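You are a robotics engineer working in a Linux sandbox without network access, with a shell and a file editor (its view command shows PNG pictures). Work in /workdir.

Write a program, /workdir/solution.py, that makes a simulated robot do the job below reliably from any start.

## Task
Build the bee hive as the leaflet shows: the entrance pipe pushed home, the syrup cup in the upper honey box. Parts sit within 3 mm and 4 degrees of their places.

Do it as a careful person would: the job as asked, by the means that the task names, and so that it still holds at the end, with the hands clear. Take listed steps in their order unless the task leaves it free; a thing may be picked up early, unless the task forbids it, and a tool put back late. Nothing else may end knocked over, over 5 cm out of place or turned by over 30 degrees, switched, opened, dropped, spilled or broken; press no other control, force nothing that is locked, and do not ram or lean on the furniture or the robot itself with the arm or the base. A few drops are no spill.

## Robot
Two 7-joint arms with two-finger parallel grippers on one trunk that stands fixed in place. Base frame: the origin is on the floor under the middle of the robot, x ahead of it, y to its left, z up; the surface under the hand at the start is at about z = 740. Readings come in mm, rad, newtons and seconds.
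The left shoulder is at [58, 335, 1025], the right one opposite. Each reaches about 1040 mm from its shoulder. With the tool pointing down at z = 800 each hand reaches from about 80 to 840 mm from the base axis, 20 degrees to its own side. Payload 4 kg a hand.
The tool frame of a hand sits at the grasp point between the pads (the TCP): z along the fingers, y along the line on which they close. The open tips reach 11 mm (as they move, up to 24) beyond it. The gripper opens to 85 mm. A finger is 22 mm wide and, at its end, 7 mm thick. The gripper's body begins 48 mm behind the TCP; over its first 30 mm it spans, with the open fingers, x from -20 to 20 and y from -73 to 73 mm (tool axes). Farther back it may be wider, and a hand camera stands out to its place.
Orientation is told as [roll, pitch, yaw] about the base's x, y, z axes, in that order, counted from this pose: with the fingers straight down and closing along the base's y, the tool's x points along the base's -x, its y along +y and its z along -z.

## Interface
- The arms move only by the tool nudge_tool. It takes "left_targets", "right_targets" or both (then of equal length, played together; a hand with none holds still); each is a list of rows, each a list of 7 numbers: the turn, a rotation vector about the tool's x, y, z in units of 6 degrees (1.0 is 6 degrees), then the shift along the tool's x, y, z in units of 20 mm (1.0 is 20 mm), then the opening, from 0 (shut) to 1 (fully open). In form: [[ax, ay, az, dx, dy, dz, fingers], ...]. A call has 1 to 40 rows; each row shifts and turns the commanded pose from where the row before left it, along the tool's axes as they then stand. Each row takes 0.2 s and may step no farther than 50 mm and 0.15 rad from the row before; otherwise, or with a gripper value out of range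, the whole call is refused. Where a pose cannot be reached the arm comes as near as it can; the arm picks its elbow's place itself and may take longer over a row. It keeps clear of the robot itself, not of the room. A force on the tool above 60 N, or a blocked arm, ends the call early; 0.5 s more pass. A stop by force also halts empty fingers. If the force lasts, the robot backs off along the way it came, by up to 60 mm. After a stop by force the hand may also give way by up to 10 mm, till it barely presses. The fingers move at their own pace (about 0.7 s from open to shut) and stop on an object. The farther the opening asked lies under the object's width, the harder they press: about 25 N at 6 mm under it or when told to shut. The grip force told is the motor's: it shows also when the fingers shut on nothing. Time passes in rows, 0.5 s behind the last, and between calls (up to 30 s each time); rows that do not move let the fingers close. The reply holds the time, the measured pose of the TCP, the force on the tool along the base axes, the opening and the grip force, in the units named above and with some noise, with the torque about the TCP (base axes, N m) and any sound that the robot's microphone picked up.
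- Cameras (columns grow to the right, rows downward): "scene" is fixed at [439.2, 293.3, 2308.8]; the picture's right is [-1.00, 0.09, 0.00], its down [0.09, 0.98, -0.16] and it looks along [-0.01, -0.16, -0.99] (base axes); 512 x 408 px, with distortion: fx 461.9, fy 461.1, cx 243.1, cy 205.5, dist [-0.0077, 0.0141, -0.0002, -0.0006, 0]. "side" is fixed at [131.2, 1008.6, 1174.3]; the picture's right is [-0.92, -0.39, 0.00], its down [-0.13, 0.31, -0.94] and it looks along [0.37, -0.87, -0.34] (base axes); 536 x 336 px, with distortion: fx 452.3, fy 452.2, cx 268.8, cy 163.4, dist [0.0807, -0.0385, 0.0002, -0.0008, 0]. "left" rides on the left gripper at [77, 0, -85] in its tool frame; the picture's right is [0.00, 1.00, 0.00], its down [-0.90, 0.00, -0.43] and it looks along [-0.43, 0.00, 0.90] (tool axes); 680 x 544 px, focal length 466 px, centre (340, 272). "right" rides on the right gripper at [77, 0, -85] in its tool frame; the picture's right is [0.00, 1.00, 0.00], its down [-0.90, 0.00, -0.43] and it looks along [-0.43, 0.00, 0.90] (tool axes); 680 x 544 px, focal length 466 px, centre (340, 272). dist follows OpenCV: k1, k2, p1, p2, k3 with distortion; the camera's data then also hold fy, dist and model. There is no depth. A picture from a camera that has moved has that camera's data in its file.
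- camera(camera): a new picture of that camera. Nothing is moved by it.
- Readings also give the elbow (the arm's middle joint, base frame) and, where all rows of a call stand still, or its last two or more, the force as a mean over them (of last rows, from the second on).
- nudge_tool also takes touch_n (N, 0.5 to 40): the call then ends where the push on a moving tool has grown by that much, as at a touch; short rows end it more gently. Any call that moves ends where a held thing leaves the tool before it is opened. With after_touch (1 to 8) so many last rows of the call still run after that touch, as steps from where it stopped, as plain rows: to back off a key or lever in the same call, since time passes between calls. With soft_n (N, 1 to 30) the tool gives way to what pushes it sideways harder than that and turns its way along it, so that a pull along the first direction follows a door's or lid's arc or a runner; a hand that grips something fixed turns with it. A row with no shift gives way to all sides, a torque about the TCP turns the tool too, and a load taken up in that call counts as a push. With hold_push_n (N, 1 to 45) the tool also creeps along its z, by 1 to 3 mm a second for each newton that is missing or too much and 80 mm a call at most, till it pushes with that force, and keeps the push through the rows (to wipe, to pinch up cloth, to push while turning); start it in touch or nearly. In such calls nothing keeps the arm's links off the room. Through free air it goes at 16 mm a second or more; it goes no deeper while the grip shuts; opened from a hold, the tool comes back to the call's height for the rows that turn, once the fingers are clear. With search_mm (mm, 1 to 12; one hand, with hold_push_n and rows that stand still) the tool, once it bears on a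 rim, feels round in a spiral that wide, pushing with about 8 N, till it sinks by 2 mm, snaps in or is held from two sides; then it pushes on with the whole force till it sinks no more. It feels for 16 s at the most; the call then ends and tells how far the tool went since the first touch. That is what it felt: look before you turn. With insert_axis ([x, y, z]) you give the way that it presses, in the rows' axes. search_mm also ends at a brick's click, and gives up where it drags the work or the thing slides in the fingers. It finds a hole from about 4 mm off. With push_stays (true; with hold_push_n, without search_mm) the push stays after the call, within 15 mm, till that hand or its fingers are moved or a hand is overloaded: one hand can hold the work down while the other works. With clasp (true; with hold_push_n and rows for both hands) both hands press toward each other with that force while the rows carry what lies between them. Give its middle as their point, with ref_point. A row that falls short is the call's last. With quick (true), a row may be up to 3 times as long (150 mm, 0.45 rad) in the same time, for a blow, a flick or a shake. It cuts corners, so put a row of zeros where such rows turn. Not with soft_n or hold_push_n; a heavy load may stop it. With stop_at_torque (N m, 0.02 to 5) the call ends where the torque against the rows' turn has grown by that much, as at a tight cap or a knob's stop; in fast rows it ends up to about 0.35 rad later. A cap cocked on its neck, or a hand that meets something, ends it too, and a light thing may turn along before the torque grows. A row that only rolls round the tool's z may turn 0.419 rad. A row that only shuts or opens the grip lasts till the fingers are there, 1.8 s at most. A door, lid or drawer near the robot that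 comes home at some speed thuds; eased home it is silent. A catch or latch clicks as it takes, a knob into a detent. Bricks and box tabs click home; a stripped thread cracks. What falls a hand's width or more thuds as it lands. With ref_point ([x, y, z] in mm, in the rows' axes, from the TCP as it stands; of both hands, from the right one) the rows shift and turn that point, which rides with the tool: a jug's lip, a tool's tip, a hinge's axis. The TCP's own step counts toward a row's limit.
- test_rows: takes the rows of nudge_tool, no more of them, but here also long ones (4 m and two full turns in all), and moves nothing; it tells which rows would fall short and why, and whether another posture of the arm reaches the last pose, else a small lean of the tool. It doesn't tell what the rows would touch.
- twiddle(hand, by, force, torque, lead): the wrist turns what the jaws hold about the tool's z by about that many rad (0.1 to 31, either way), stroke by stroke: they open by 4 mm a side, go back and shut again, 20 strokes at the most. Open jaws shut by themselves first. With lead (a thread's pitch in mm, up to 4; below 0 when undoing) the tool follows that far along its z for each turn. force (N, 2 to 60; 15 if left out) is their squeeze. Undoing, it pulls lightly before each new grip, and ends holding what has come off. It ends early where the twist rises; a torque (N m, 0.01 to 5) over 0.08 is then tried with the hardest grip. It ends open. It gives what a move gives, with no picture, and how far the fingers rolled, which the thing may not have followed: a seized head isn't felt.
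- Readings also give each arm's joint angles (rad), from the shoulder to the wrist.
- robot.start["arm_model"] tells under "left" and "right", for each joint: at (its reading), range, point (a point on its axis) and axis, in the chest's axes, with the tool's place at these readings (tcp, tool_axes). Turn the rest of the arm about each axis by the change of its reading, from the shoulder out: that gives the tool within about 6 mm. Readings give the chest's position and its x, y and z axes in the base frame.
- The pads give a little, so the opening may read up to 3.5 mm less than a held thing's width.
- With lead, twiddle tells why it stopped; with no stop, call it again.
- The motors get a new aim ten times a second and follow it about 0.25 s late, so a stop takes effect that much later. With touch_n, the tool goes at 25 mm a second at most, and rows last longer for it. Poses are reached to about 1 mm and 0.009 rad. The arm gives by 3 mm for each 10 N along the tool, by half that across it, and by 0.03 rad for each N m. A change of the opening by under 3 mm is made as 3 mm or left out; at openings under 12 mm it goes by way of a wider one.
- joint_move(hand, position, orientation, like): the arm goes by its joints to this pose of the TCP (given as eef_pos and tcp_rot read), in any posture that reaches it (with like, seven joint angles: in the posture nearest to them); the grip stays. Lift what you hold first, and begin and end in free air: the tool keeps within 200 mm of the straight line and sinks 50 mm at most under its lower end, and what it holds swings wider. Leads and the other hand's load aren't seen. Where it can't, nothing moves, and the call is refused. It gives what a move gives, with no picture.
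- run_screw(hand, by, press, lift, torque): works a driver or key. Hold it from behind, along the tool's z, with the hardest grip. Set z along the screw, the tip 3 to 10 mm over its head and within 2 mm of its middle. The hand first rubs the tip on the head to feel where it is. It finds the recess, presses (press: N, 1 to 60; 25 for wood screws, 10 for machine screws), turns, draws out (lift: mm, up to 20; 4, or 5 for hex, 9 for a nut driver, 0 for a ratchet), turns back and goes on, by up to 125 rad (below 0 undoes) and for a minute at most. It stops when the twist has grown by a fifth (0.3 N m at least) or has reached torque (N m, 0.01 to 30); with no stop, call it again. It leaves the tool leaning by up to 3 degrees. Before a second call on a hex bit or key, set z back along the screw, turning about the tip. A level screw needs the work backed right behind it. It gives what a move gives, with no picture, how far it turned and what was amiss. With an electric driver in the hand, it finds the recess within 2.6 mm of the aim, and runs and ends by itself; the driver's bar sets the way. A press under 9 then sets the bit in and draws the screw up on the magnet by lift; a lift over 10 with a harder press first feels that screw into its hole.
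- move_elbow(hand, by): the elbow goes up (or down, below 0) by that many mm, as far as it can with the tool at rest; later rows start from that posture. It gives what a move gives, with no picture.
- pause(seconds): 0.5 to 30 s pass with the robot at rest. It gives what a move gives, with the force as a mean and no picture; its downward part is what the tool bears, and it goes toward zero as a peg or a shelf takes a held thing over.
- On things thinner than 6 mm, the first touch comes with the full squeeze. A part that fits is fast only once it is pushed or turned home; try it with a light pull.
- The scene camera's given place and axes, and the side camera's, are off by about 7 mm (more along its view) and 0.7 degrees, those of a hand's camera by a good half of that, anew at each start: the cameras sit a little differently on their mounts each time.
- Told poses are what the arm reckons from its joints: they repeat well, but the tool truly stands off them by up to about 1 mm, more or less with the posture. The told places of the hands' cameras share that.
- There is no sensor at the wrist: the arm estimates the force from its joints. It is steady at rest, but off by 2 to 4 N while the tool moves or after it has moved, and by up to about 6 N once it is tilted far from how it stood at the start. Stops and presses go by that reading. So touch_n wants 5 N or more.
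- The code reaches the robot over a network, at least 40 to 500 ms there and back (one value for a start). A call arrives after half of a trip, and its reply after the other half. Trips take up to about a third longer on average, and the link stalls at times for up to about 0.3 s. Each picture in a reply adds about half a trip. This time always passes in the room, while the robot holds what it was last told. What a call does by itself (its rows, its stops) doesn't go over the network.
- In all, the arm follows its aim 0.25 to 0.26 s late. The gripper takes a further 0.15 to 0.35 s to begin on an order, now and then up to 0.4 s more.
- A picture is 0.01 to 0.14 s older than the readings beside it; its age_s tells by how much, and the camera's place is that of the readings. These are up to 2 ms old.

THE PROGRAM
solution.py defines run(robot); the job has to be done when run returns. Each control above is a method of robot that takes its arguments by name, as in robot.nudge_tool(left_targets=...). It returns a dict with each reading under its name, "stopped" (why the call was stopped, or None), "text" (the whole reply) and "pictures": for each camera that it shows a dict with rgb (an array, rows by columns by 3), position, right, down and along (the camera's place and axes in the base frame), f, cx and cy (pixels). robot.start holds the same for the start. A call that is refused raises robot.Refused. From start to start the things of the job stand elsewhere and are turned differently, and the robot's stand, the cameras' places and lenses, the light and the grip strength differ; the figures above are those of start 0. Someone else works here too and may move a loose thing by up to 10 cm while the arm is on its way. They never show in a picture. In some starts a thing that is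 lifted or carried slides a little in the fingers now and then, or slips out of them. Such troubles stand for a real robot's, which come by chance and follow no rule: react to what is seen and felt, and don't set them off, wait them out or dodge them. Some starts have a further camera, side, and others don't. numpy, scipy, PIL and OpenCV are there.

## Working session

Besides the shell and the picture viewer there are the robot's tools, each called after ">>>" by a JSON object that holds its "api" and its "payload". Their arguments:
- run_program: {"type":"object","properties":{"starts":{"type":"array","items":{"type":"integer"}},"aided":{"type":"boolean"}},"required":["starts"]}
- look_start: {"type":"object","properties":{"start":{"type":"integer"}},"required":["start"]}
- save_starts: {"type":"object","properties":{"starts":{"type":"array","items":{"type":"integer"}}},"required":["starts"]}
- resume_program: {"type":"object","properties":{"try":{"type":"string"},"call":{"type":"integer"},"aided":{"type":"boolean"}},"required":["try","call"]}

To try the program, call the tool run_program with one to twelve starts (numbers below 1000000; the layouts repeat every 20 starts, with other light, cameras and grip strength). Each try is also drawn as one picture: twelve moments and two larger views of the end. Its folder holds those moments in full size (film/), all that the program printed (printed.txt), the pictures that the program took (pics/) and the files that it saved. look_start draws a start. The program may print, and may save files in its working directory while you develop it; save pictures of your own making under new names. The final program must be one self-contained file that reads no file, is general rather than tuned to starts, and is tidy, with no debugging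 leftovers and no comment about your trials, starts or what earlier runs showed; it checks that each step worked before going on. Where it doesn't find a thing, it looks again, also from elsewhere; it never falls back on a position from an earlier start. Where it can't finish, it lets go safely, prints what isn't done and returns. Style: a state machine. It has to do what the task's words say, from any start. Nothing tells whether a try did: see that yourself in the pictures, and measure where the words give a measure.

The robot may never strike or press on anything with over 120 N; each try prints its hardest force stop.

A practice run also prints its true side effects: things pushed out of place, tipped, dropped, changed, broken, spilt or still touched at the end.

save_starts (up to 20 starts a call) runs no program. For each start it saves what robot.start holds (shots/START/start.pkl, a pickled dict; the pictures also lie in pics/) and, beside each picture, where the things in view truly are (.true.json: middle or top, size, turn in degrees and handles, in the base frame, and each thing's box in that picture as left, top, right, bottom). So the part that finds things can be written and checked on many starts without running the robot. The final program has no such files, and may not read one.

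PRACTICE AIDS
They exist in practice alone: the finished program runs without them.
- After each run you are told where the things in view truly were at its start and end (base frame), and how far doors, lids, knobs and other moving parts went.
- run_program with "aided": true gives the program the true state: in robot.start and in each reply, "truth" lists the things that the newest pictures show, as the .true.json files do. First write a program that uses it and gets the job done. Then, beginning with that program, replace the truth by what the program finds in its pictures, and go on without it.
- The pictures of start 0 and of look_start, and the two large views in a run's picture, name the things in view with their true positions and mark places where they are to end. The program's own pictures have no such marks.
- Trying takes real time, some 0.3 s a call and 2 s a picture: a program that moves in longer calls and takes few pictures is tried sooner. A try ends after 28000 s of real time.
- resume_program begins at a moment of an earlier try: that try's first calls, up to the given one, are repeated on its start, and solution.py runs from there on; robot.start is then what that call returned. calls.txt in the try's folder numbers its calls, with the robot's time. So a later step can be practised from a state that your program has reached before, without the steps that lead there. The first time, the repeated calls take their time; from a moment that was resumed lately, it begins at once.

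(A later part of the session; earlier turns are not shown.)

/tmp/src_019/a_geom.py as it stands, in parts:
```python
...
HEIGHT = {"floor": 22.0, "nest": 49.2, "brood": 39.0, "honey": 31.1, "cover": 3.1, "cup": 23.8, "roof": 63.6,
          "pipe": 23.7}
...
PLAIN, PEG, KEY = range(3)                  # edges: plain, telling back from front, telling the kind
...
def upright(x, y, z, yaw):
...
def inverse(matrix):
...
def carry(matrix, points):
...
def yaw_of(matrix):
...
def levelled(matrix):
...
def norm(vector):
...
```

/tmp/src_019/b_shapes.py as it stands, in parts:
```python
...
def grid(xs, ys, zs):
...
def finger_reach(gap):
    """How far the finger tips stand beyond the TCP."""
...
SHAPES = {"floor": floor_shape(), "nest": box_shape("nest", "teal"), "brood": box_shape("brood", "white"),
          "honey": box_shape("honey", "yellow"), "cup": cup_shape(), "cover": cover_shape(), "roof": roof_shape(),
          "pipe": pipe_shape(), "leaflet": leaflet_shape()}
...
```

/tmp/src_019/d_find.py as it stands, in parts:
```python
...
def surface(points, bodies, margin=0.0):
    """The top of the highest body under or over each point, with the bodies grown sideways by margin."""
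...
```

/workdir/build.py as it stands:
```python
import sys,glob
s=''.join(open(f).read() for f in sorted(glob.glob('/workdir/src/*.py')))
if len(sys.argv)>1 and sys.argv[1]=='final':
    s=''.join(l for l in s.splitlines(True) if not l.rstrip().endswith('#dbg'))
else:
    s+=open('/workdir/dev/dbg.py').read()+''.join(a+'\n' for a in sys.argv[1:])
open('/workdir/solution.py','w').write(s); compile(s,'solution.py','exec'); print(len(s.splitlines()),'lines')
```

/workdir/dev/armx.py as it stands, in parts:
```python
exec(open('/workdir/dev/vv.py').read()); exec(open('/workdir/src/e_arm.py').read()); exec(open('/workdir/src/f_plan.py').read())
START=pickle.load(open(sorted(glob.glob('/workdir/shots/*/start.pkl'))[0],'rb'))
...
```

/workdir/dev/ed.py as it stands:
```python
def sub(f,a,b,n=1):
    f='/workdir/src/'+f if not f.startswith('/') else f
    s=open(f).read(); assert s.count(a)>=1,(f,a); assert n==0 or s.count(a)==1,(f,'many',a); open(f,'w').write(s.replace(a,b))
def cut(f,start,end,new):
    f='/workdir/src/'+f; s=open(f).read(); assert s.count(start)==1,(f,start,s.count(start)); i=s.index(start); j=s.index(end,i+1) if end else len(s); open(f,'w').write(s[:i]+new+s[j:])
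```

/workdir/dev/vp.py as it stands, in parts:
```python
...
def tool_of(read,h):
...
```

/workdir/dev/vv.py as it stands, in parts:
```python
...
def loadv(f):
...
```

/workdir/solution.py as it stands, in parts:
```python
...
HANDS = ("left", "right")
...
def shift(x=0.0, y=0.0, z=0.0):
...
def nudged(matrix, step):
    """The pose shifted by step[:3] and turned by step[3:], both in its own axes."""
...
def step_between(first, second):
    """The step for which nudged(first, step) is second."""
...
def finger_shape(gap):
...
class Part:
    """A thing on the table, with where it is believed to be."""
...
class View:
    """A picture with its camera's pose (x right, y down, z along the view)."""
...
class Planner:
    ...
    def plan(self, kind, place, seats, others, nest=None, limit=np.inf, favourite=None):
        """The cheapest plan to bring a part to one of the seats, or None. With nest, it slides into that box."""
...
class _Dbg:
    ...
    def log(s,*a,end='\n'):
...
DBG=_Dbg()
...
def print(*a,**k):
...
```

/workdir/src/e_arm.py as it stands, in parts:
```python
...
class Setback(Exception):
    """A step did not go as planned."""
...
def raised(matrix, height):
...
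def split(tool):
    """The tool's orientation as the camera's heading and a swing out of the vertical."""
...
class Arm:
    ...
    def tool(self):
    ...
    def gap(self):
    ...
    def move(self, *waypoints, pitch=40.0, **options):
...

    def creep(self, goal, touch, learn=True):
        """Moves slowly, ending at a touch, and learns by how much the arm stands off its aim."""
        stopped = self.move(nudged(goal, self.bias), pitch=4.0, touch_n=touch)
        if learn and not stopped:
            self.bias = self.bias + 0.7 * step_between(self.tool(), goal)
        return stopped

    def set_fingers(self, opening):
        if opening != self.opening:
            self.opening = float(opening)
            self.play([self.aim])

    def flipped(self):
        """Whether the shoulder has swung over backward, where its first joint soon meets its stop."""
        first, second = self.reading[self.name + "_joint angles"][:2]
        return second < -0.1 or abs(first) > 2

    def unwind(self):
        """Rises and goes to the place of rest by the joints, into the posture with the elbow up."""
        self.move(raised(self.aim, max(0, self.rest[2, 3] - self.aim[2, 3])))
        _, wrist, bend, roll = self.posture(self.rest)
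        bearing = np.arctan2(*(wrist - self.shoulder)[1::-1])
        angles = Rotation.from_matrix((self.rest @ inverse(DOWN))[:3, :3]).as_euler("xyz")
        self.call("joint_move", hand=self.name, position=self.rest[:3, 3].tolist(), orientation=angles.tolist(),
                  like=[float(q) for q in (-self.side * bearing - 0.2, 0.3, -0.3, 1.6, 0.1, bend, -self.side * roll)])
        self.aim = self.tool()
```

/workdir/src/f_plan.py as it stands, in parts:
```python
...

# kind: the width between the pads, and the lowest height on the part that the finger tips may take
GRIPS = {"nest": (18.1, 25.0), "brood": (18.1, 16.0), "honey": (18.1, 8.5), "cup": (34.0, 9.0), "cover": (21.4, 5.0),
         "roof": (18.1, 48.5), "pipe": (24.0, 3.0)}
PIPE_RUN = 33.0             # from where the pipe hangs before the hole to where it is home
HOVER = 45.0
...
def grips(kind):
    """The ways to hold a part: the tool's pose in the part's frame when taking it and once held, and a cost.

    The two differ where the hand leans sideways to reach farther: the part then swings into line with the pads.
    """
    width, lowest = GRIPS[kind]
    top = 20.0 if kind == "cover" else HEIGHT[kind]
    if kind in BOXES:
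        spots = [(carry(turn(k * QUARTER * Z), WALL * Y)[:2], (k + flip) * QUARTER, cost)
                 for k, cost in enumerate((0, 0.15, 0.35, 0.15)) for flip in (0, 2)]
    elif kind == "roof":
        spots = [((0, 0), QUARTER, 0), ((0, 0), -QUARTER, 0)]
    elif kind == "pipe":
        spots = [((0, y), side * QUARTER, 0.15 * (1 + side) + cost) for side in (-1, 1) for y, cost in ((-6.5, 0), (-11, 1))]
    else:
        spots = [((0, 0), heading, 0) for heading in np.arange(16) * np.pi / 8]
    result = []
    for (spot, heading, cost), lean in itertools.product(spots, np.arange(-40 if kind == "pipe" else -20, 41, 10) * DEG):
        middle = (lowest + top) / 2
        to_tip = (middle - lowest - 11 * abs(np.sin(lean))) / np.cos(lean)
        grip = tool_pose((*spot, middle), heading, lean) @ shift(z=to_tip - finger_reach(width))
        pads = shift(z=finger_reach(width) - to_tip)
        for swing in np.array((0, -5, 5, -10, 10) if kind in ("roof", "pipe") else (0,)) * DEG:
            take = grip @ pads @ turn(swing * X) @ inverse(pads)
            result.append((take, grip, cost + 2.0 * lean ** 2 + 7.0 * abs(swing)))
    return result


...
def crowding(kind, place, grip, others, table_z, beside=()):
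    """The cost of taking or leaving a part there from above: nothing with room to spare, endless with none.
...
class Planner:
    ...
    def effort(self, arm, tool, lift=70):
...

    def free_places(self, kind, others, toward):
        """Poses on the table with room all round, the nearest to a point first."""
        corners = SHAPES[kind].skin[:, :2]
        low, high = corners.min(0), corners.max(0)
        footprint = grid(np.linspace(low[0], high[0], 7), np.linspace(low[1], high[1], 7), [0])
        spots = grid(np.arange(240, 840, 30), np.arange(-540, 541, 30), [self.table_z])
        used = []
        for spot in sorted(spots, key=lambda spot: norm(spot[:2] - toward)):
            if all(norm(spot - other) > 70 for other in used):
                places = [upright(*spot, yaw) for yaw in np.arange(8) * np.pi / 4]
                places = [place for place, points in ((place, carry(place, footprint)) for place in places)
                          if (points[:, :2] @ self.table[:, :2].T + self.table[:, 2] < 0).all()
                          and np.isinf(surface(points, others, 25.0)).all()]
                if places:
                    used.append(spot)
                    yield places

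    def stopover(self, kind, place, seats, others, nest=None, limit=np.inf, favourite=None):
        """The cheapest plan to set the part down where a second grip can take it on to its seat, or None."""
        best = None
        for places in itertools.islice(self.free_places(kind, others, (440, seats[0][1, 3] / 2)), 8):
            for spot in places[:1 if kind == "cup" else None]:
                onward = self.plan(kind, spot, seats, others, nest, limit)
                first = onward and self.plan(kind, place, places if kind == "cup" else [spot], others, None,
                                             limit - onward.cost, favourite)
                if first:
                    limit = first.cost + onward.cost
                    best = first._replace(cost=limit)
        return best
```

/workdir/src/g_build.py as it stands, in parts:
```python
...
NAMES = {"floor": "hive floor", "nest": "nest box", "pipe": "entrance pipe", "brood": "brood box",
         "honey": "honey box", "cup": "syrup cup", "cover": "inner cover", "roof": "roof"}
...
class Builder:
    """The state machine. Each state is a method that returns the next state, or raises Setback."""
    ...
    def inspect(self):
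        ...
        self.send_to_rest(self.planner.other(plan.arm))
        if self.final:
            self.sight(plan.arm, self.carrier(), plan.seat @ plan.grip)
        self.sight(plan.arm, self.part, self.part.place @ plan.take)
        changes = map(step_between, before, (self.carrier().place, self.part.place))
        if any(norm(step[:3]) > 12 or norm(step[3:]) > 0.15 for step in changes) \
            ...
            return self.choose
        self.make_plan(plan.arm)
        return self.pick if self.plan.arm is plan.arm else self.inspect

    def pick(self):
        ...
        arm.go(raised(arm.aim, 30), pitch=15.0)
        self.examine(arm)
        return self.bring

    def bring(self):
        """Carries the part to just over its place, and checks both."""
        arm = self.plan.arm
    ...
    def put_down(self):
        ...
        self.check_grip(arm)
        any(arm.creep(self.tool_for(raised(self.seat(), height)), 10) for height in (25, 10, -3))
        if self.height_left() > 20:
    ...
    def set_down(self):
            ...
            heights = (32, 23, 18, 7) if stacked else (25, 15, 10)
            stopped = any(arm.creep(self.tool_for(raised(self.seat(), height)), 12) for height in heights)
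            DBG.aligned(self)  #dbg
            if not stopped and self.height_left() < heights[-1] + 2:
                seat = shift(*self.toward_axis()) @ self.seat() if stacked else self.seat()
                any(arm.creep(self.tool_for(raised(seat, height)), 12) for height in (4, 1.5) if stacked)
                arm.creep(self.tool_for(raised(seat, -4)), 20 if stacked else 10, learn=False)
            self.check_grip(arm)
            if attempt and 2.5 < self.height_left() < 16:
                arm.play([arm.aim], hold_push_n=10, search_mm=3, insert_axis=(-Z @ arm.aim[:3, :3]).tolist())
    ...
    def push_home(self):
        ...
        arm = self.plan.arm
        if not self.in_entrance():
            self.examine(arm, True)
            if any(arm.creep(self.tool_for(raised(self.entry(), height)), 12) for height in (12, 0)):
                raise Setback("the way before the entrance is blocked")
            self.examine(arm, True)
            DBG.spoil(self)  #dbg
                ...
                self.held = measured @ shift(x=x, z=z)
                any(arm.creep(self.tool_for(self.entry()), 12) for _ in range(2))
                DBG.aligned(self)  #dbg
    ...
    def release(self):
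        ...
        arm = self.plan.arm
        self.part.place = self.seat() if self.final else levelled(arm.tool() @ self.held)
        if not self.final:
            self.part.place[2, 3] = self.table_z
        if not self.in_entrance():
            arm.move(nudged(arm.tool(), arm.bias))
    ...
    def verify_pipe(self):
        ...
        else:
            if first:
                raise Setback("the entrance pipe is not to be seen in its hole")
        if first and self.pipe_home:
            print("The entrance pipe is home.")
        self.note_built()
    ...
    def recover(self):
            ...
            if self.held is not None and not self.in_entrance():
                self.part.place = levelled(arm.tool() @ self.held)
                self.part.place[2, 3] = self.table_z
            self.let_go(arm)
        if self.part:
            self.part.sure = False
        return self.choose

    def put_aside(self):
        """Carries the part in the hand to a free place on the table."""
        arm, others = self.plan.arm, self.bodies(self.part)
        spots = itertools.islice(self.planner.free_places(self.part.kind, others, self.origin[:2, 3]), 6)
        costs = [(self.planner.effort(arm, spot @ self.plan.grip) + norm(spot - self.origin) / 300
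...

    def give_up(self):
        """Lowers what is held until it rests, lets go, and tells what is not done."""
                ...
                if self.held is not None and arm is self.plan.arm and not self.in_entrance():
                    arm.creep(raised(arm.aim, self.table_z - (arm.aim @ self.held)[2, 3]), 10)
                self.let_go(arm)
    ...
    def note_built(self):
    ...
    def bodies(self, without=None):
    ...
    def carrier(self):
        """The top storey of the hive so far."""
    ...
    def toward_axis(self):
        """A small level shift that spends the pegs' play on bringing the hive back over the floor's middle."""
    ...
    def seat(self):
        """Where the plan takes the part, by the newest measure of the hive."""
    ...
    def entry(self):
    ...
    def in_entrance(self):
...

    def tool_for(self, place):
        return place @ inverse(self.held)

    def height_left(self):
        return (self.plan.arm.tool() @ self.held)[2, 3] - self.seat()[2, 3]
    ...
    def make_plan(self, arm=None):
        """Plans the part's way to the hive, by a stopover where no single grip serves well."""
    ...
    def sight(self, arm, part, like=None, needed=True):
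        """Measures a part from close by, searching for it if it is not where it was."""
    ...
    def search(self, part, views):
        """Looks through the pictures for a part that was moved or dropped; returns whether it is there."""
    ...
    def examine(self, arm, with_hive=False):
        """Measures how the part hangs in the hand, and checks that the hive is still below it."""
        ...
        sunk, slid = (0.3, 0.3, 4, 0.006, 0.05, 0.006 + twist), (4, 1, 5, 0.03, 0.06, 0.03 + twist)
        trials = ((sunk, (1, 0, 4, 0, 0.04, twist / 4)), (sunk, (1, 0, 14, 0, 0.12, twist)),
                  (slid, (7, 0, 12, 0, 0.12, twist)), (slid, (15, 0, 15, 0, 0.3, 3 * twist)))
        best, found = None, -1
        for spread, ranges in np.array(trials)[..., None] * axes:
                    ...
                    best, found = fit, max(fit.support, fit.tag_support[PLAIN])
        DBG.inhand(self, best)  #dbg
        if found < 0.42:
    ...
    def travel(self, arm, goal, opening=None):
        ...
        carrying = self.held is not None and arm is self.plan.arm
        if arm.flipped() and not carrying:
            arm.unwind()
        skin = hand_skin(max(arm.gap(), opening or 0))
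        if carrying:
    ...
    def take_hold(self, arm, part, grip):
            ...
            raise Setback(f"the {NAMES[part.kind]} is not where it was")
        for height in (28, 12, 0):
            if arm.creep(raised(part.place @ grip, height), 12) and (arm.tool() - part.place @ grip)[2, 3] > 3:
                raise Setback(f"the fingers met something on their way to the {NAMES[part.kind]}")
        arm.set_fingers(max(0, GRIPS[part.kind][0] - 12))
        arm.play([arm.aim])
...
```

```bash
cd /workdir && cat > /tmp/e2.py <<'E'
exec(open('/workdir/dev/ed.py').read())
G='g_build.py'; A='e_arm.py'
cut(A,'''    def creep''','''    def set_fingers''','''    def creep(self, *goals, touch=12, learn=True):
        """Moves slowly from goal to goal, learning how far the arm stands off its aim; returns whether it touched."""
        for goal in goals:
            if self.move(nudged(goal, self.bias), pitch=4.0, touch_n=touch):
                return True
            if learn:
                self.bias = self.bias + 0.7 * step_between(self.tool(), goal)
        return False

''')
cut(A,'''    def flipped''','''    def unwind''','''    def straighten(self):
        """Unwinds the arm if its shoulder has swung over backward, where the first joint soon meets its stop."""
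        first, second = self.reading[self.name + "_joint angles"][:2]
        if second < -0.5 or abs(first) > 2:
            DBG.log("straighten", self.name, first, second)  #dbg
            self.unwind()

''')
sub(G,'''        if arm.flipped() and not carrying:
            arm.unwind()
''','''        if not carrying:
            arm.straighten()
''')
sub(G,'''        self.make_plan(plan.arm)
''','''        plan.arm.straighten()
        self.make_plan(plan.arm)
''')
sub(G,'''        if self.final:
            self.sight(plan.arm, self.carrier(), plan.seat @ plan.grip)
        self.sight(plan.arm, self.part, self.part.place @ plan.take)
''','''        if not self.in_entrance():
            if self.final:
                self.sight(plan.arm, self.carrier(), plan.seat @ plan.grip)
            self.sight(plan.arm, self.part, self.part.place @ plan.take)
''')
sub(G,'''any(arm.creep(self.tool_for(raised(self.seat(), height)), 10) for height in (25, 10, -3))''','''arm.creep(*self.tools_over(self.seat(), 25, 10, -3), touch=10)''')
sub(G,'''stopped = any(arm.creep(self.tool_for(raised(self.seat(), height)), 12) for height in heights)''','''stopped = arm.creep(*self.tools_over(self.seat(), *heights))''')
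sub(G,'''                seat = shift(*self.toward_axis()) @ self.seat() if stacked else self.seat()
                any(arm.creep(self.tool_for(raised(seat, height)), 12) for height in (4, 1.5) if stacked)
                arm.creep(self.tool_for(raised(seat, -4)), 20 if stacked else 10, learn=False)
''','''                seat = shift(*self.toward_axis()) @ self.seat() if stacked else self.seat()
                if stacked:
                    arm.creep(*self.tools_over(seat, 4, 1.5))
                arm.creep(*self.tools_over(seat, -4), touch=20 if stacked else 10, learn=False)
''')
sub(G,'''if any(arm.creep(self.tool_for(raised(self.entry(), height)), 12) for height in (12, 0)):''','''if arm.creep(*self.tools_over(self.entry(), 12, 0)):''')
sub(G,'''any(arm.creep(self.tool_for(self.entry()), 12) for _ in range(2))''','''arm.creep(*self.tools_over(self.entry(), 0, 0))''')
sub(G,'''(arm.aim @ self.held)[2, 3]), 10)''','''(arm.aim @ self.held)[2, 3]), touch=10)''')
sub(G,'''        for height in (28, 12, 0):
            if arm.creep(raised(part.place @ grip, height), 12) and (arm.tool() - part.place @ grip)[2, 3] > 3:
                raise Setback(f"the fingers met something on their way to the {NAMES[part.kind]}")
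''','''        goal = part.place @ grip
        if arm.creep(raised(goal, 28), raised(goal, 12), goal) and (arm.tool() - goal)[2, 3] > 3:
            raise Setback(f"the fingers met something on their way to the {NAMES[part.kind]}")
''')
sub(G,'''    def height_left''','''    def tools_over(self, place, *heights):
        return [self.tool_for(raised(place, height)) for height in heights]

    def height_left''')
sub(G,'''            if first:
                raise Setback("the entrance pipe is not to be seen in its hole")
''','''            if first:
                self.part.place = raised(self.entry(), self.table_z - self.entry()[2, 3])
                raise Setback("the entrance pipe is not to be seen in its hole")
''')
sub(G,'''        if self.part:
            self.part.sure = False
        return self.choose
''','''        if self.part and self.in_entrance():
            if self.setbacks < 3:
                return self.verify_pipe
            self.note_built()
        elif self.part:
            self.part.sure = False
        return self.choose
''')
E
python3 /tmp/e2.py && python3 build.py && cat > dev/exm.py <<'E'
# offline examine on saved held pictures
import sys,types
exec(open('/workdir/dev/vv.py').read().split("if __name__")[0])
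src=open('/workdir/solution.py').read(); M=types.ModuleType('m'); exec(compile(src,'solution.py','exec'),M.__dict__)
import io; M.DBG.f=sys.stdout; M.DBG.save=lambda *a:None
def fake(v):
    b=M.Builder.__new__(M.Builder); p=v.p
    view=M.View({**p['pic'],'rgb':v.rgb},p['hand'],table_tint=p['tint']); view.camera=p['camera']
    view.hiders=[(M.finger_shape(int(np.clip(round(p['read'][h+'_finger_gap']),0,85))),tool_of(p['read'],h)) for h in HANDS]
    b.built,b.loose,b.leaflet=[],[],[]; b.part=None
    for k,T,cur,built in p['things']:
        q=M.Part(k,T); (b.built if built else b.leaflet if k=='leaflet' else b.loose).append(q)
        if cur: b.part=q
    b.held=p['held']; b.table_z=p['table_z']; M.DBG.truth=p['truth']; M.DBG.b=b
    arm=types.SimpleNamespace(tool=lambda:v.tool,look=lambda *a:view,fingers=lambda:None,name=p['hand'])
    b.plan=types.SimpleNamespace(arm=arm); b.planner=types.SimpleNamespace(other=lambda a:arm); b.check_grip=lambda a:None
    return b,arm,view
if sys.argv[0].endswith('exm.py'):
  for pat in sys.argv[1:]:
    for f in sorted(glob.glob('/workdir/runs/'+pat)):
        v=loadv(f); b,arm,view=fake(v); print(f[14:],end='')
        try: b.examine(arm)
        except M.Setback as e: print('   FAIL')
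E
OMP_NUM_THREADS=1 python3 dev/exm.py '019_start*/v*held_cover.pkl' | cut -c1-150
```

```text
1819 lines
019_start10/v064_held_cover.pkl    inhand cover [-0.2 0.6 -0.3 -0.0 -0.2 -0.1] sup 0.73 n 110 true-est [0.1 0.3 -0.4] yaw -0.2 tilt 0
019_start10/v065_held_cover.pkl    inhand cover [-0.0 -0.2 0.1 0.1 -0.1 -0.0] sup 0.78 n 111 true-est [1.0 1.0 -0.4] yaw -0.3 tilt 0
019_start11/v067_held_cover.pkl    inhand cover [-0.3 0.3 0.2 -0.1 0.0 -0.1] sup 0.71 n 111 true-est [-0.0 0.1 -1.6] yaw 0.4 tilt 0
019_start11/v068_held_cover.pkl    inhand cover [0.7 -0.0 -0.7 0.2 -0.1 0.0] sup 0.77 n 111 true-est [0.2 0.7 -2.3] yaw 0.3 tilt 0
019_start12/v057_held_cover.pkl    inhand cover [-0.6 -0.4 -0.9 0.0 3.5 0.2] sup 0.41 n 117 true-est [1.2 1.2 -2.3] yaw -0.2 tilt 1
   FAIL
019_start12/v058_held_cover.pkl    inhand cover [0.5 -1.4 -0.1 -0.4 -0.0 0.1] sup 0.82 n 114 true-est [-0.1 0.4 -1.3] yaw 0.3 tilt 0
019_start12/v063_held_cover.pkl    inhand cover [-0.0 -0.6 -0.1 0.2 -0.1 -0.0] sup 0.85 n 108 true-est [0.9 0.5 -1.1] yaw -0.0 tilt 0
019_start12/v064_held_cover.pkl    inhand cover [-0.3 -0.2 0.5 -0.1 0.1 0.1] sup 0.69 n 107 true-est [-0.2 -0.3 -1.3] yaw 0.0 tilt 1
019_start13/v056_held_cover.pkl    inhand cover [-0.1 -0.2 -0.2 0.1 -0.0 0.0] sup 0.71 n 110 true-est [-0.8 0.7 -2.0] yaw 0.0 tilt 0
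019_start13/v057_held_cover.pkl    inhand cover [-0.1 -0.1 -0.1 0.0 -0.0 0.1] sup 0.76 n 105 true-est [0.1 0.2 -2.7] yaw 0.3 tilt 0
019_start3/v061_held_cover.pkl    inhand cover [-0.1 0.1 0.4 0.1 -0.1 0.0] sup 0.72 n 123 true-est [-0.7 -0.1 -0.1] yaw -0.5 tilt 0
019_start3/v062_held_cover.pkl    inhand cover [0.1 0.3 -0.1 0.0 0.2 0.2] sup 0.75 n 124 true-est [-0.9 -0.4 -0.4] yaw -0.1 tilt 0
019_start4/v056_held_cover.pkl    inhand cover [-0.2 0.2 0.2 -0.2 -0.1 -0.2] sup 0.77 n 94 true-est [-0.0 0.8 -1.7] yaw 0.0 tilt 0
019_start4/v057_held_cover.pkl    inhand cover [-0.0 0.2 -0.1 0.3 0.2 0.1] sup 0.83 n 94 true-est [0.3 -0.4 -2.4] yaw 0.5 tilt 1
019_start5/v055_held_cover.pkl    inhand cover [0.0 0.3 -0.5 -0.2 0.1 -0.1] sup 0.81 n 84 true-est [0.5 1.1 -1.0] yaw 0.4 tilt 0
019_start5/v056_held_cover.pkl    inhand cover [0.2 -0.0 0.2 0.2 -0.3 0.0] sup 0.86 n 85 true-est [0.5 -0.0 -1.5] yaw -0.0 tilt 1
019_start5/v061_held_cover.pkl    inhand cover [-0.3 0.4 0.1 -0.1 -0.0 -0.1] sup 0.77 n 115 true-est [0.2 1.1 -0.8] yaw 0.1 tilt 0
019_start5/v062_held_cover.pkl    inhand cover [-0.5 0.1 -0.1 0.3 -0.3 0.1] sup 0.72 n 114 true-est [0.3 1.0 -1.2] yaw 0.2 tilt 0
019_start6/v056_held_cover.pkl    inhand cover [-0.1 -0.1 0.1 0.1 0.1 0.3] sup 0.69 n 115 true-est [-0.2 -0.2 0.9] yaw 0.5 tilt 0
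019_start6/v057_held_cover.pkl    inhand cover [-0.0 -0.1 -0.1 -0.1 -0.1 -0.0] sup 0.72 n 115 true-est [0.3 -0.2 -0.3] yaw -0.3 tilt 1
019_start7/v091_held_cover.pkl    inhand cover [-0.4 0.2 -0.2 -0.0 -0.1 -0.1] sup 0.80 n 101 true-est [0.0 0.6 -0.2] yaw -0.3 tilt 0
019_start7/v092_held_cover.pkl    inhand cover [0.2 -0.4 5.3 -1.9 -0.1 1.9] sup 0.83 n 100 true-est [0.1 0.3 -2.4] yaw -0.0 tilt 1
019_start7/v093_held_cover.pkl    inhand cover [-0.1 0.2 6.1 -0.7 0.8 2.0] sup 0.73 n 101 true-est [0.0 0.3 -1.0] yaw 0.0 tilt 1
019_start7/v094_held_cover.pkl    inhand cover [0.5 -0.5 5.6 -1.6 -0.1 1.9] sup 0.87 n 102 true-est [-0.6 0.3 -1.4] yaw 0.1 tilt 1
019_start7/v095_held_cover.pkl    inhand cover [0.5 -0.7 5.6 -1.7 -0.1 1.9] sup 0.87 n 103 true-est [-0.4 -0.3 -1.8] yaw 0.1 tilt 1
019_start7/v096_held_cover.pkl    inhand cover [0.5 -0.6 5.6 -1.7 -0.1 1.9] sup 0.87 n 102 true-est [0.3 -0.2 -1.6] yaw 0.1 tilt 1
019_start7/v097_held_cover.pkl    inhand cover [0.5 -0.6 5.6 -1.8 -0.1 1.9] sup 0.88 n 102 true-est [0.5 0.5 -1.7] yaw 0.1 tilt 1
019_start7/v098_held_cover.pkl    inhand cover [0.5 -0.2 5.6 -1.3 -0.1 2.0] sup 0.85 n 102 true-est [-0.5 0.4 -1.7] yaw 0.1 tilt 1
019_start8/v057_held_cover.pkl    inhand cover [0.3 -0.1 -0.3 0.1 0.1 0.2] sup 0.76 n 117 true-est [-0.2 0.6 -0.8] yaw 0.1 tilt 0
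019_start8/v058_held_cover.pkl    inhand cover [-0.4 0.2 0.2 0.0 -0.1 0.1] sup 0.76 n 117 true-est [-0.2 -0.7 -1.0] yaw 0.4 tilt 0
019_start9/v069_held_cover.pkl    inhand cover [-0.1 0.4 -0.1 -0.2 0.1 -0.5] sup 0.77 n 114 true-est [0.6 0.9 -0.9] yaw -0.2 tilt 0
019_start9/v070_held_cover.pkl    inhand cover [-0.3 -0.1 0.0 0.3 0.0 -0.2] sup 0.86 n 114 true-est [-0.5 0.2 -1.4] yaw -0.4 tilt 0
```

```bash
cd /workdir && cat > /tmp/e3.py <<'E'
exec(open('/workdir/dev/ed.py').read())
G='g_build.py'
sub(G,'''        trials = ((sunk, (1, 0, 4, 0, 0.04, twist / 4)), (sunk, (1, 0, 14, 0, 0.12, twist)),
                  (slid, (7, 0, 12, 0, 0.12, twist)), (slid, (15, 0, 15, 0, 0.3, 3 * twist)))
''','''        trials = ((sunk, (1, 1, 4, 0, 0.04, 0)), (sunk, (1, 0, 14, 0, 0.12, twist)), (slid, (3, 3, 4, 0, 0, 0.03)),
                  (slid, (7, 0, 12, 0, 0.12, twist)), (slid, (15, 0, 15, 0, 0.3, 3 * twist)))
''')
E
python3 /tmp/e3.py && python3 build.py && OMP_NUM_THREADS=1 python3 dev/exm.py '019_start*/v*held_*.pkl' > /tmp/exm.txt; grep -c . /tmp/exm.txt; grep -B1 FAIL /tmp/exm.txt | cut -c1-150; python3 - <<'E'
import re,numpy as np,collections
D=collections.defaultdict(list)
for l in open('/tmp/exm.txt'):
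    m=re.search(r'inhand (\w+) \[(.*?)\] sup ([\d.]+) n (\d+) true-est \[(.*?)\] yaw (\S+) tilt (\S+)',l)
    if m:
        e=np.array(m.group(5).split(),float); D[m.group(1)].append([float(m.group(3)),np.hypot(*e[:2]),e[2]])
        if np.hypot(*e[:2])>1.8 or float(m.group(3))<0.55: print(l.strip()[:150])
for k,v in D.items(): print(k,len(v),np.percentile(v,[0,50,100],axis=0).T.round(2).tolist())
E
```

```text
1819 lines
221
019_start1/v037_held_pipe.pkl    inhand pipe [-0.2 0.2 0.6 -0.0 0.0 0.0] sup 0.62 n 98 true-est [1.8 0.2 1.7] yaw -0.1 tilt 2
019_start1/v038_held_pipe.pkl    inhand pipe [-0.1 -0.1 0.8 -0.1 -0.1 0.1] sup 0.64 n 98 true-est [2.6 -0.1 2.2] yaw 0.5 tilt 2
019_start1/v040_held_pipe.pkl    inhand pipe [6.1 0.1 -0.0 0.3 -4.9 -0.4] sup 0.65 n 100 true-est [1.9 0.5 -0.2] yaw -0.3 tilt 7
019_start10/v032_held_pipe.pkl    inhand pipe [0.3 0.5 0.5 -0.0 -1.4 -0.1] sup 0.64 n 68 true-est [-1.1 1.7 -0.4] yaw 0.1 tilt 1
019_start10/v040_held_brood.pkl    inhand brood [-0.3 0.4 1.1 0.1 0.1 0.0] sup 0.80 n 117 true-est [-1.8 0.6 -0.9] yaw -0.0 tilt 0
019_start10/v071_held_roof.pkl    inhand roof [0.5 0.7 -1.2 0.2 0.4 -0.1] sup 0.59 n 155 true-est [-1.2 1.5 -0.7] yaw 0.4 tilt 1
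019_start12/v044_held_honey.pkl    inhand honey [-0.4 -1.0 0.4 -0.1 0.1 -0.0] sup 0.71 n 148 true-est [-0.0 -2.2 -1.6] yaw 0.3 tilt 0
019_start12/v052_held_cup.pkl    inhand cup [-0.2 -0.1 -0.7 0.1 -0.0 -0.0] sup 0.76 n 84 true-est [2.5 -1.3 0.4] yaw 7.2 tilt 1
019_start3/v023_held_pipe.pkl    inhand pipe [0.6 0.0 -1.9 -0.1 2.3 0.2] sup 0.38 n 74 true-est [0.9 -1.4 -1.5] yaw 0.2 tilt 4
019_start3/v024_held_pipe.pkl    inhand pipe [-0.2 0.7 0.2 0.2 -0.1 -0.4] sup 0.69 n 97 true-est [1.3 -1.7 -2.3] yaw -0.5 tilt 5
019_start3/v049_held_honey.pkl    inhand honey [0.5 -0.4 14.7 -0.1 -0.3 0.2] sup 0.45 n 192 true-est [-1.4 0.7 -5.6] yaw 0.1 tilt 0
019_start3/v067_held_roof.pkl    inhand roof [-0.4 1.3 -0.3 -0.2 -0.1 -0.1] sup 0.88 n 213 true-est [1.7 -0.6 -0.5] yaw 0.2 tilt 0
019_start5/v027_held_pipe.pkl    inhand pipe [0.5 -0.1 -0.1 0.0 -1.7 0.0] sup 0.70 n 73 true-est [-2.2 -1.1 0.8] yaw 0.5 tilt 0
019_start6/v026_held_pipe.pkl    inhand pipe [-0.3 0.0 -0.5 -0.1 0.9 0.1] sup 0.72 n 71 true-est [-2.2 1.1 0.9] yaw -0.2 tilt 1
019_start6/v027_held_pipe.pkl    inhand pipe [-0.1 -0.4 -0.5 0.0 -0.1 0.0] sup 0.76 n 68 true-est [-1.7 1.7 1.4] yaw -0.6 tilt 0
019_start6/v044_held_honey.pkl    inhand honey [-0.1 0.1 -0.1 -0.0 0.3 -0.1] sup 0.67 n 119 true-est [-0.9 1.9 -1.2] yaw 0.4 tilt 0
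019_start6/v062_held_roof.pkl    inhand roof [-0.3 0.1 -0.1 -0.3 0.3 -0.0] sup 0.82 n 143 true-est [-0.4 1.9 -0.4] yaw -0.3 tilt 0
019_start7/v027_held_pipe.pkl    inhand pipe [0.2 0.3 0.6 -0.1 -0.3 -0.0] sup 0.69 n 88 true-est [-2.1 -0.3 -0.2] yaw -0.3 tilt 2
019_start7/v096_held_cover.pkl    inhand cover [0.9 -0.7 -2.0 1.7 0.7 2.2] sup 0.54 n 95 true-est [2.1 0.3 -9.2] yaw -0.2 tilt 1
nest 24 [[0.75, 0.8, 0.86], [0.1, 0.6, 1.2], [-2.4, -1.1, -0.4]]
pipe 53 [[0.38, 0.69, 0.88], [0.1, 0.92, 2.6], [-3.5, -0.3, 2.2]]
brood 23 [[0.73, 0.8, 0.86], [0.1, 0.73, 1.9], [-7.1, -1.0, 1.0]]
honey 44 [[0.45, 0.7, 0.79], [0.22, 0.81, 2.2], [-5.6, -1.65, 0.2]]
cup 22 [[0.68, 0.74, 0.84], [0.1, 0.81, 2.82], [-2.2, -0.35, 1.0]]
cover 32 [[0.54, 0.77, 0.87], [0.1, 0.64, 2.12], [-9.2, -1.35, 0.9]]
roof 23 [[0.59, 0.82, 0.9], [0.1, 0.76, 1.94], [-4.4, -1.1, -0.2]]
```

```bash
cd /workdir && grep -v "^ *$" runs/019_start3/log.txt | grep -B6 -A10 "pic 49 " | cut -c1-170; export OMP_NUM_THREADS=1; python3 dev/vv.py 019_start3 48 49 23 24; grep -h "inhand" runs/01[29]_start*/log.txt | awk '{gsub(/\[/,"",$3); if ($5>2.5 || $5<-2.5) print}' | cut -c1-130
```

```text
    fit honey [-0.2 -0.8 1.0 0.0 0.1 -0.1] sup 0.74 p 0.74 n 338 true-est [-0.6 -0.8 -0.6] yaw -0.0 tilt 0
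    plan honey left 0.0 True [0. 0. 0.] False
== pick honey t=370.8 call=195 cpu=54
    pic 48 over_honey left call=197
    fit honey [-0.2 0.3 -0.4 0.1 0.0 -0.1] sup 0.74 p 0.74 n 259 true-est [-0.3 -0.6 -0.2] yaw 0.0 tilt 0
    gap 18.0 F [1. 2. 2.] [0.1 -0.3 0.4 0.2 0.1 -0.1]
    pic 49 held_honey left call=205
    inhand honey [0.5 -0.4 14.7 -0.1 -0.3 0.2] sup 0.45 n 192 true-est [-1.4 0.7 -5.6] yaw 0.1 tilt 0
== bring honey t=383.2 call=205 cpu=54
    pic 50 held_honey left call=207
    inhand honey [-0.1 0.7 3.3 -0.0 -0.1 0.1] sup 0.60 n 197 true-est [-0.9 0.4 -2.9] yaw 0.1 tilt 0
    fit honey [0.0 0.3 0.2 -0.0 -0.0 -0.1] sup 0.84 p 0.84 n 80 true-est [-0.2 0.2 -0.1] yaw -0.1 tilt 0
== set_down honey t=388.1 call=207 cpu=55
    aligned [0.0 0.3 17.6 0.4 0.0 -0.3] bias [-0.3 1.7 -1.7 -0.2 0.1 -0.1]
    left 2.2 F [-3.  4. 12.]
== release honey t=393.9 call=211 cpu=55
== verify honey t=397.9 call=214 cpu=55
inhand pipe -0.5 0.1 2.8 0.2 2.3 0.0] sup 0.81 n 75 true-est [-1.4 -0.5 -0.8] yaw -0.0 tilt 3
inhand brood 0.3 -0.0 7.0 -0.0 0.0 -0.1] sup 0.71 n 172 true-est [0.5 0.4 -2.3] yaw 0.1 tilt 1
inhand brood -0.1 -0.0 5.4 0.0 0.2 0.1] sup 0.81 n 198 true-est [0.4 0.1 -1.2] yaw 0.1 tilt 1
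inhand nest 0.1 0.0 4.9 -0.4 -0.0 0.0] sup 0.83 n 159 true-est [-0.4 0.3 -0.4] yaw 0.2 tilt 0
inhand pipe -2.8 0.8 4.1 -0.1 -0.2 0.2] sup 0.67 n 79 true-est [-2.0 0.7 4.3] yaw 0.6 tilt 0
inhand pipe 2.0 0.0 -2.8 0.4 0.8 -0.0] sup 0.80 n 75 true-est [-0.3 -1.3 -0.6] yaw 0.1 tilt 3
inhand pipe -1.7 0.2 3.1 0.1 -0.7 0.4] sup 0.72 n 81 true-est [0.7 0.8 2.1] yaw -0.2 tilt 0
inhand nest 0.3 0.5 3.6 0.2 0.0 -0.1] sup 0.79 n 133 true-est [-0.1 0.6 -1.1] yaw 0.2 tilt 0
inhand roof -0.7 -0.1 3.1 0.1 0.4 0.2] sup 0.54 n 158 true-est [-0.9 0.1 -3.0] yaw 0.7 tilt 3
inhand roof -1.5 0.0 5.9 0.0 -0.8 0.0] sup 0.82 n 159 true-est [-0.9 0.9 -1.5] yaw -0.3 tilt 0
inhand honey 0.5 -0.4 14.7 -0.1 -0.3 0.2] sup 0.45 n 192 true-est [-1.4 0.7 -5.6] yaw 0.1 tilt 0
inhand honey -0.1 0.7 3.3 -0.0 -0.1 0.1] sup 0.60 n 197 true-est [-0.9 0.4 -2.9] yaw 0.1 tilt 0
inhand roof -0.4 0.0 -2.7 -0.1 -0.1 -0.1] sup 0.64 n 221 true-est [0.4 -0.3 -2.9] yaw 0.2 tilt 0
inhand roof -0.1 -0.5 -2.8 -1.0 -0.2 -0.0] sup 0.70 n 220 true-est [0.3 -0.1 -0.6] yaw 0.2 tilt 0
inhand honey -0.2 0.3 3.4 0.2 0.1 -0.2] sup 0.72 n 141 true-est [-0.0 0.3 -2.3] yaw -0.0 tilt 1
inhand pipe -1.8 -0.3 5.8 0.2 4.9 -0.3] sup 0.78 n 83 true-est [-1.8 0.3 -3.4] yaw -0.2 tilt 7
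inhand brood 0.7 -0.2 2.6 -0.0 -0.2 -0.0] sup 0.82 n 166 true-est [-0.1 0.4 -2.1] yaw -0.3 tilt 0
inhand cover 0.8 0.3 7.2 -0.1 -3.5 0.6] sup 0.36 n 101 true-est [0.0 -0.4 -0.6] yaw -1.6 tilt 1
inhand cover -1.2 -0.3 2.9 0.1 3.1 0.3] sup 0.31 n 101 true-est [0.8 0.8 -4.1] yaw -1.8 tilt 1
inhand cover -1.2 -0.1 2.8 0.0 3.3 0.3] sup 0.33 n 99 true-est [-0.2 0.7 -4.0] yaw -1.7 tilt 1
inhand cover -1.2 -0.2 2.8 0.1 3.3 0.4] sup 0.32 n 100 true-est [-0.0 0.1 -4.5] yaw -1.7 tilt 1
inhand cover -1.2 -0.1 2.8 0.0 3.3 0.3] sup 0.33 n 99 true-est [0.6 0.2 -4.2] yaw -1.7 tilt 1
inhand cover -1.3 -0.1 2.8 0.1 3.4 0.3] sup 0.33 n 98 true-est [0.8 0.9 -4.4] yaw -1.8 tilt 1
inhand cover -1.2 -0.2 2.8 0.1 3.3 0.3] sup 0.32 n 101 true-est [0.1 0.8 -4.4] yaw -1.8 tilt 1
inhand brood 0.4 -0.1 3.7 0.3 -1.9 -0.1] sup 0.81 n 169 true-est [-0.2 -0.7 -4.8] yaw 0.1 tilt 3
inhand brood -2.0 -0.0 5.9 -0.3 6.1 0.1] sup 0.86 n 196 true-est [-0.9 -0.8 -7.1] yaw -0.4 tilt 5
inhand honey -1.0 0.1 5.0 -0.0 0.8 0.2] sup 0.59 n 115 true-est [0.5 -0.5 -2.3] yaw 0.2 tilt 1
```

View /tmp/m.png

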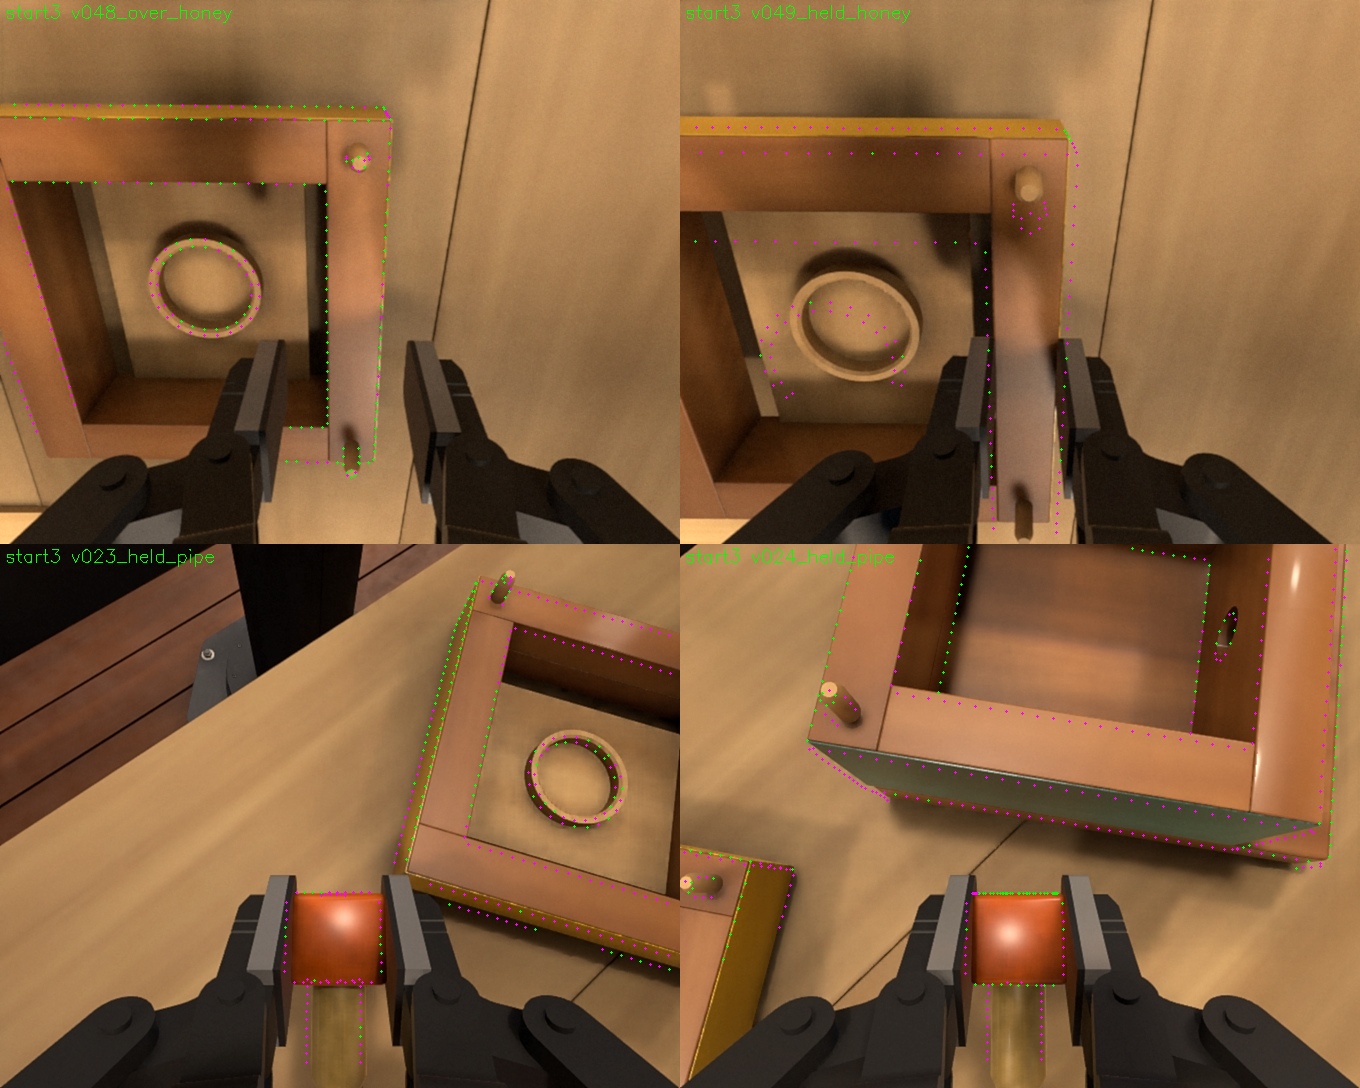

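```bash
cd /workdir && cat > /tmp/e4.py <<'E'
exec(open('/workdir/dev/ed.py').read())
G='g_build.py'
cut(G,'''        trials = ((sunk''','''        DBG.inhand''','''        trials = ((sunk, (1, 1, 4, 0, 0.04, 0), [0]), (sunk, (1, 0, 4, 0, 0.12, twist), [0, 6, 12, 18]),
                  (slid, (3, 3, 4, 0, 0, 0.03), [0]), (slid, (10, 0, 6, 0, 0.2, 2 * twist), [0, 8, 16]))
        best, found = None, -1
        for spread, ranges, depths in trials:
            if found < 0.62:
                spread, search = np.array([spread, ranges])[..., None] * axes
                fit = max((self.fit(view, part, raised(start, -depth), spread, search[search.any(1)])
                           for depth in depths), key=lambda fit: fit.support)
                if max(fit.support, fit.tag_support[PLAIN]) > found + 0.1:
                    best, found = fit, max(fit.support, fit.tag_support[PLAIN])
''')
sub(G,'''        self.examine(arm)
        return self.bring
''','''        self.examine(arm)
        if (self.held - inverse(self.plan.grip))[2, 3] > (HEIGHT[part.kind] - GRIPS[part.kind][1]) / 2:
            raise Setback(f"the {NAMES[part.kind]} has slid too far in the fingers")
        return self.bring
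''')
sub(G,'''        self.examine(arm)
        if (self.held - inverse(self.plan.grip))[2, 3] > (HEIGHT[part.kind] - GRIPS[part.kind][1]) / 2:
''','''        self.examine(arm)
        pads = carry(inverse(self.held), finger_reach(arm.gap()) * Z)
        if GRIPS[part.kind].top - pads[2] < 7:
''')
cut(G,'''        arm, others = self.plan.arm, self.bodies(self.part)
        spots''','''    def give_up''','''        arm, others, kind = self.plan.arm, self.bodies(self.part), self.part.kind
        self.final, below = False, self.on_table(arm.tool() @ self.held)
        if self.planner.vacant(kind, below, others, 3.0) or norm(below - self.origin) < 5:
            self.plan = self.plan._replace(seat=below)
            return self.put_down
        spots = itertools.islice(self.planner.free_places(kind, others, self.origin[:2, 3]), 6)
        costs = [(self.planner.effort(arm, spot @ self.plan.grip) + norm(spot - self.origin) / 300
                  + crowding(kind, spot, self.plan.grip, others, self.table_z), spot)
                 for places in spots for spot in places]
        cost, spot = min(costs, key=lambda entry: entry[0], default=(np.inf, None))
        self.plan = self.plan._replace(seat=spot if np.isfinite(cost) else self.origin)
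        return self.bring

''')
sub(G,'''        self.part.place = self.seat() if self.final else levelled(arm.tool() @ self.held)
        if not self.final:
            self.part.place[2, 3] = self.table_z
''','''        self.part.place = self.seat() if self.final else self.on_table(arm.tool() @ self.held)
''')
sub(G,'''                self.part.place = levelled(arm.tool() @ self.held)
                self.part.place[2, 3] = self.table_z
''','''                self.part.place = self.on_table(arm.tool() @ self.held)
''')
sub(G,'''raised(self.entry(), self.table_z - self.entry()[2, 3])''','''self.on_table(self.entry())''')
sub(G,'''    def tool_for(self, place):''','''    def on_table(self, place):
        return upright(*place[:2, 3], self.table_z, yaw_of(place))

    def tool_for(self, place):''')
P='f_plan.py'
cut(P,'''# kind: the width between''','''PIPE_RUN''','''# For each kind: the width between the pads, and the heights on the part between which the fingers may hold it.
Handle = collections.namedtuple("Handle", "width lowest top")
GRIPS = {"nest": Handle(18.1, 25.0, 49.2), "brood": Handle(18.1, 16.0, 39.0), "honey": Handle(18.1, 8.5, 31.1),
         "cup": Handle(34.0, 9.0, 23.8), "cover": Handle(21.4, 5.0, 20.0), "roof": Handle(18.1, 48.5, 63.6),
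         "pipe": Handle(24.0, 3.0, 23.7)}
''')
sub(P,'''    width, lowest = GRIPS[kind]
    top = 20.0 if kind == "cover" else HEIGHT[kind]
''','''    width, lowest, top = GRIPS[kind]
''')
for f in (P,G):
    s=open('/workdir/src/'+f).read()
    import re
    s=re.sub(r'(GRIPS\[[^\]]*\])\[0\]',r'\1.width',s); open('/workdir/src/'+f,'w').write(s)
cut(P,'''    def free_places''','''    def stopover''','''    def vacant(self, kind, place, others, margin):
        """Whether a part can stand there: on the table, with that much room round it."""
        corners = SHAPES[kind].skin[:, :2]
        points = carry(place, grid(*np.linspace(corners.min(0), corners.max(0), 9).T, [0]))
        on_table = (points[:, :2] @ self.table[:, :2].T + self.table[:, 2] < 0).all()
        return on_table and np.isinf(surface(points, others, margin)).all()

    def free_places(self, kind, others, toward):
        """Poses on the table with room all round, spot by spot, the nearest to a point first."""
        spots, used = grid(np.arange(240, 840, 30), np.arange(-540, 541, 30), [self.table_z]), []
        for spot in sorted(spots, key=lambda spot: norm(spot[:2] - toward)):
            if all(norm(spot - other) > 70 for other in used):
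                places = [upright(*spot, yaw) for yaw in np.arange(8) * np.pi / 4]
                places = [place for place in places if self.vacant(kind, place, others, 25.0)]
                if places:
                    used.append(spot)
                    yield places

''')
E
python3 /tmp/e4.py && python3 build.py && time OMP_NUM_THREADS=1 python3 dev/exm.py '01[29]_start*/v*held_*.pkl' > /tmp/exm.txt; grep -c . /tmp/exm.txt; grep -B1 FAIL /tmp/exm.txt | cut -c1-150; cat > dev/exs.py <<'E'
import re,numpy as np,collections
D=collections.defaultdict(list)
for l in open('/tmp/exm.txt'):
    m=re.search(r'inhand (\w+) \[(.*?)\] sup ([\d.]+) n (\d+) true-est \[(.*?)\] yaw (\S+) tilt (\S+)',l)
    if m:
        e=np.array(m.group(5).split(),float); D[m.group(1)].append([float(m.group(3)),np.hypot(*e[:2]),e[2]])
        if np.hypot(*e[:2])>2.3 or float(m.group(3))<0.58 or abs(e[2])>3: print(l.strip()[:150])
for k,v in D.items(): print(k,len(v),np.percentile(v,[0,50,100],axis=0).T.round(2).tolist())
E
python3 dev/exs.py
```

```text
1830 lines
0Traceback (most recent call last):
  File "/workdir/dev/exm.py", line 21, in <module>
    v=loadv(f); b,arm,view=fake(v); print(f[14:],end='')
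                           ~~~~^^^
  File "/workdir/dev/exm.py", line 14, in fake
    b.held=p['held']; b.table_z=p['table_z']; M.DBG.truth=p['truth']; M.DBG.b=b
                                                          ~^^^^^^^^^
KeyError: 'truth'

real	0m0.970s
user	0m0.674s
sys	0m0.061s
```

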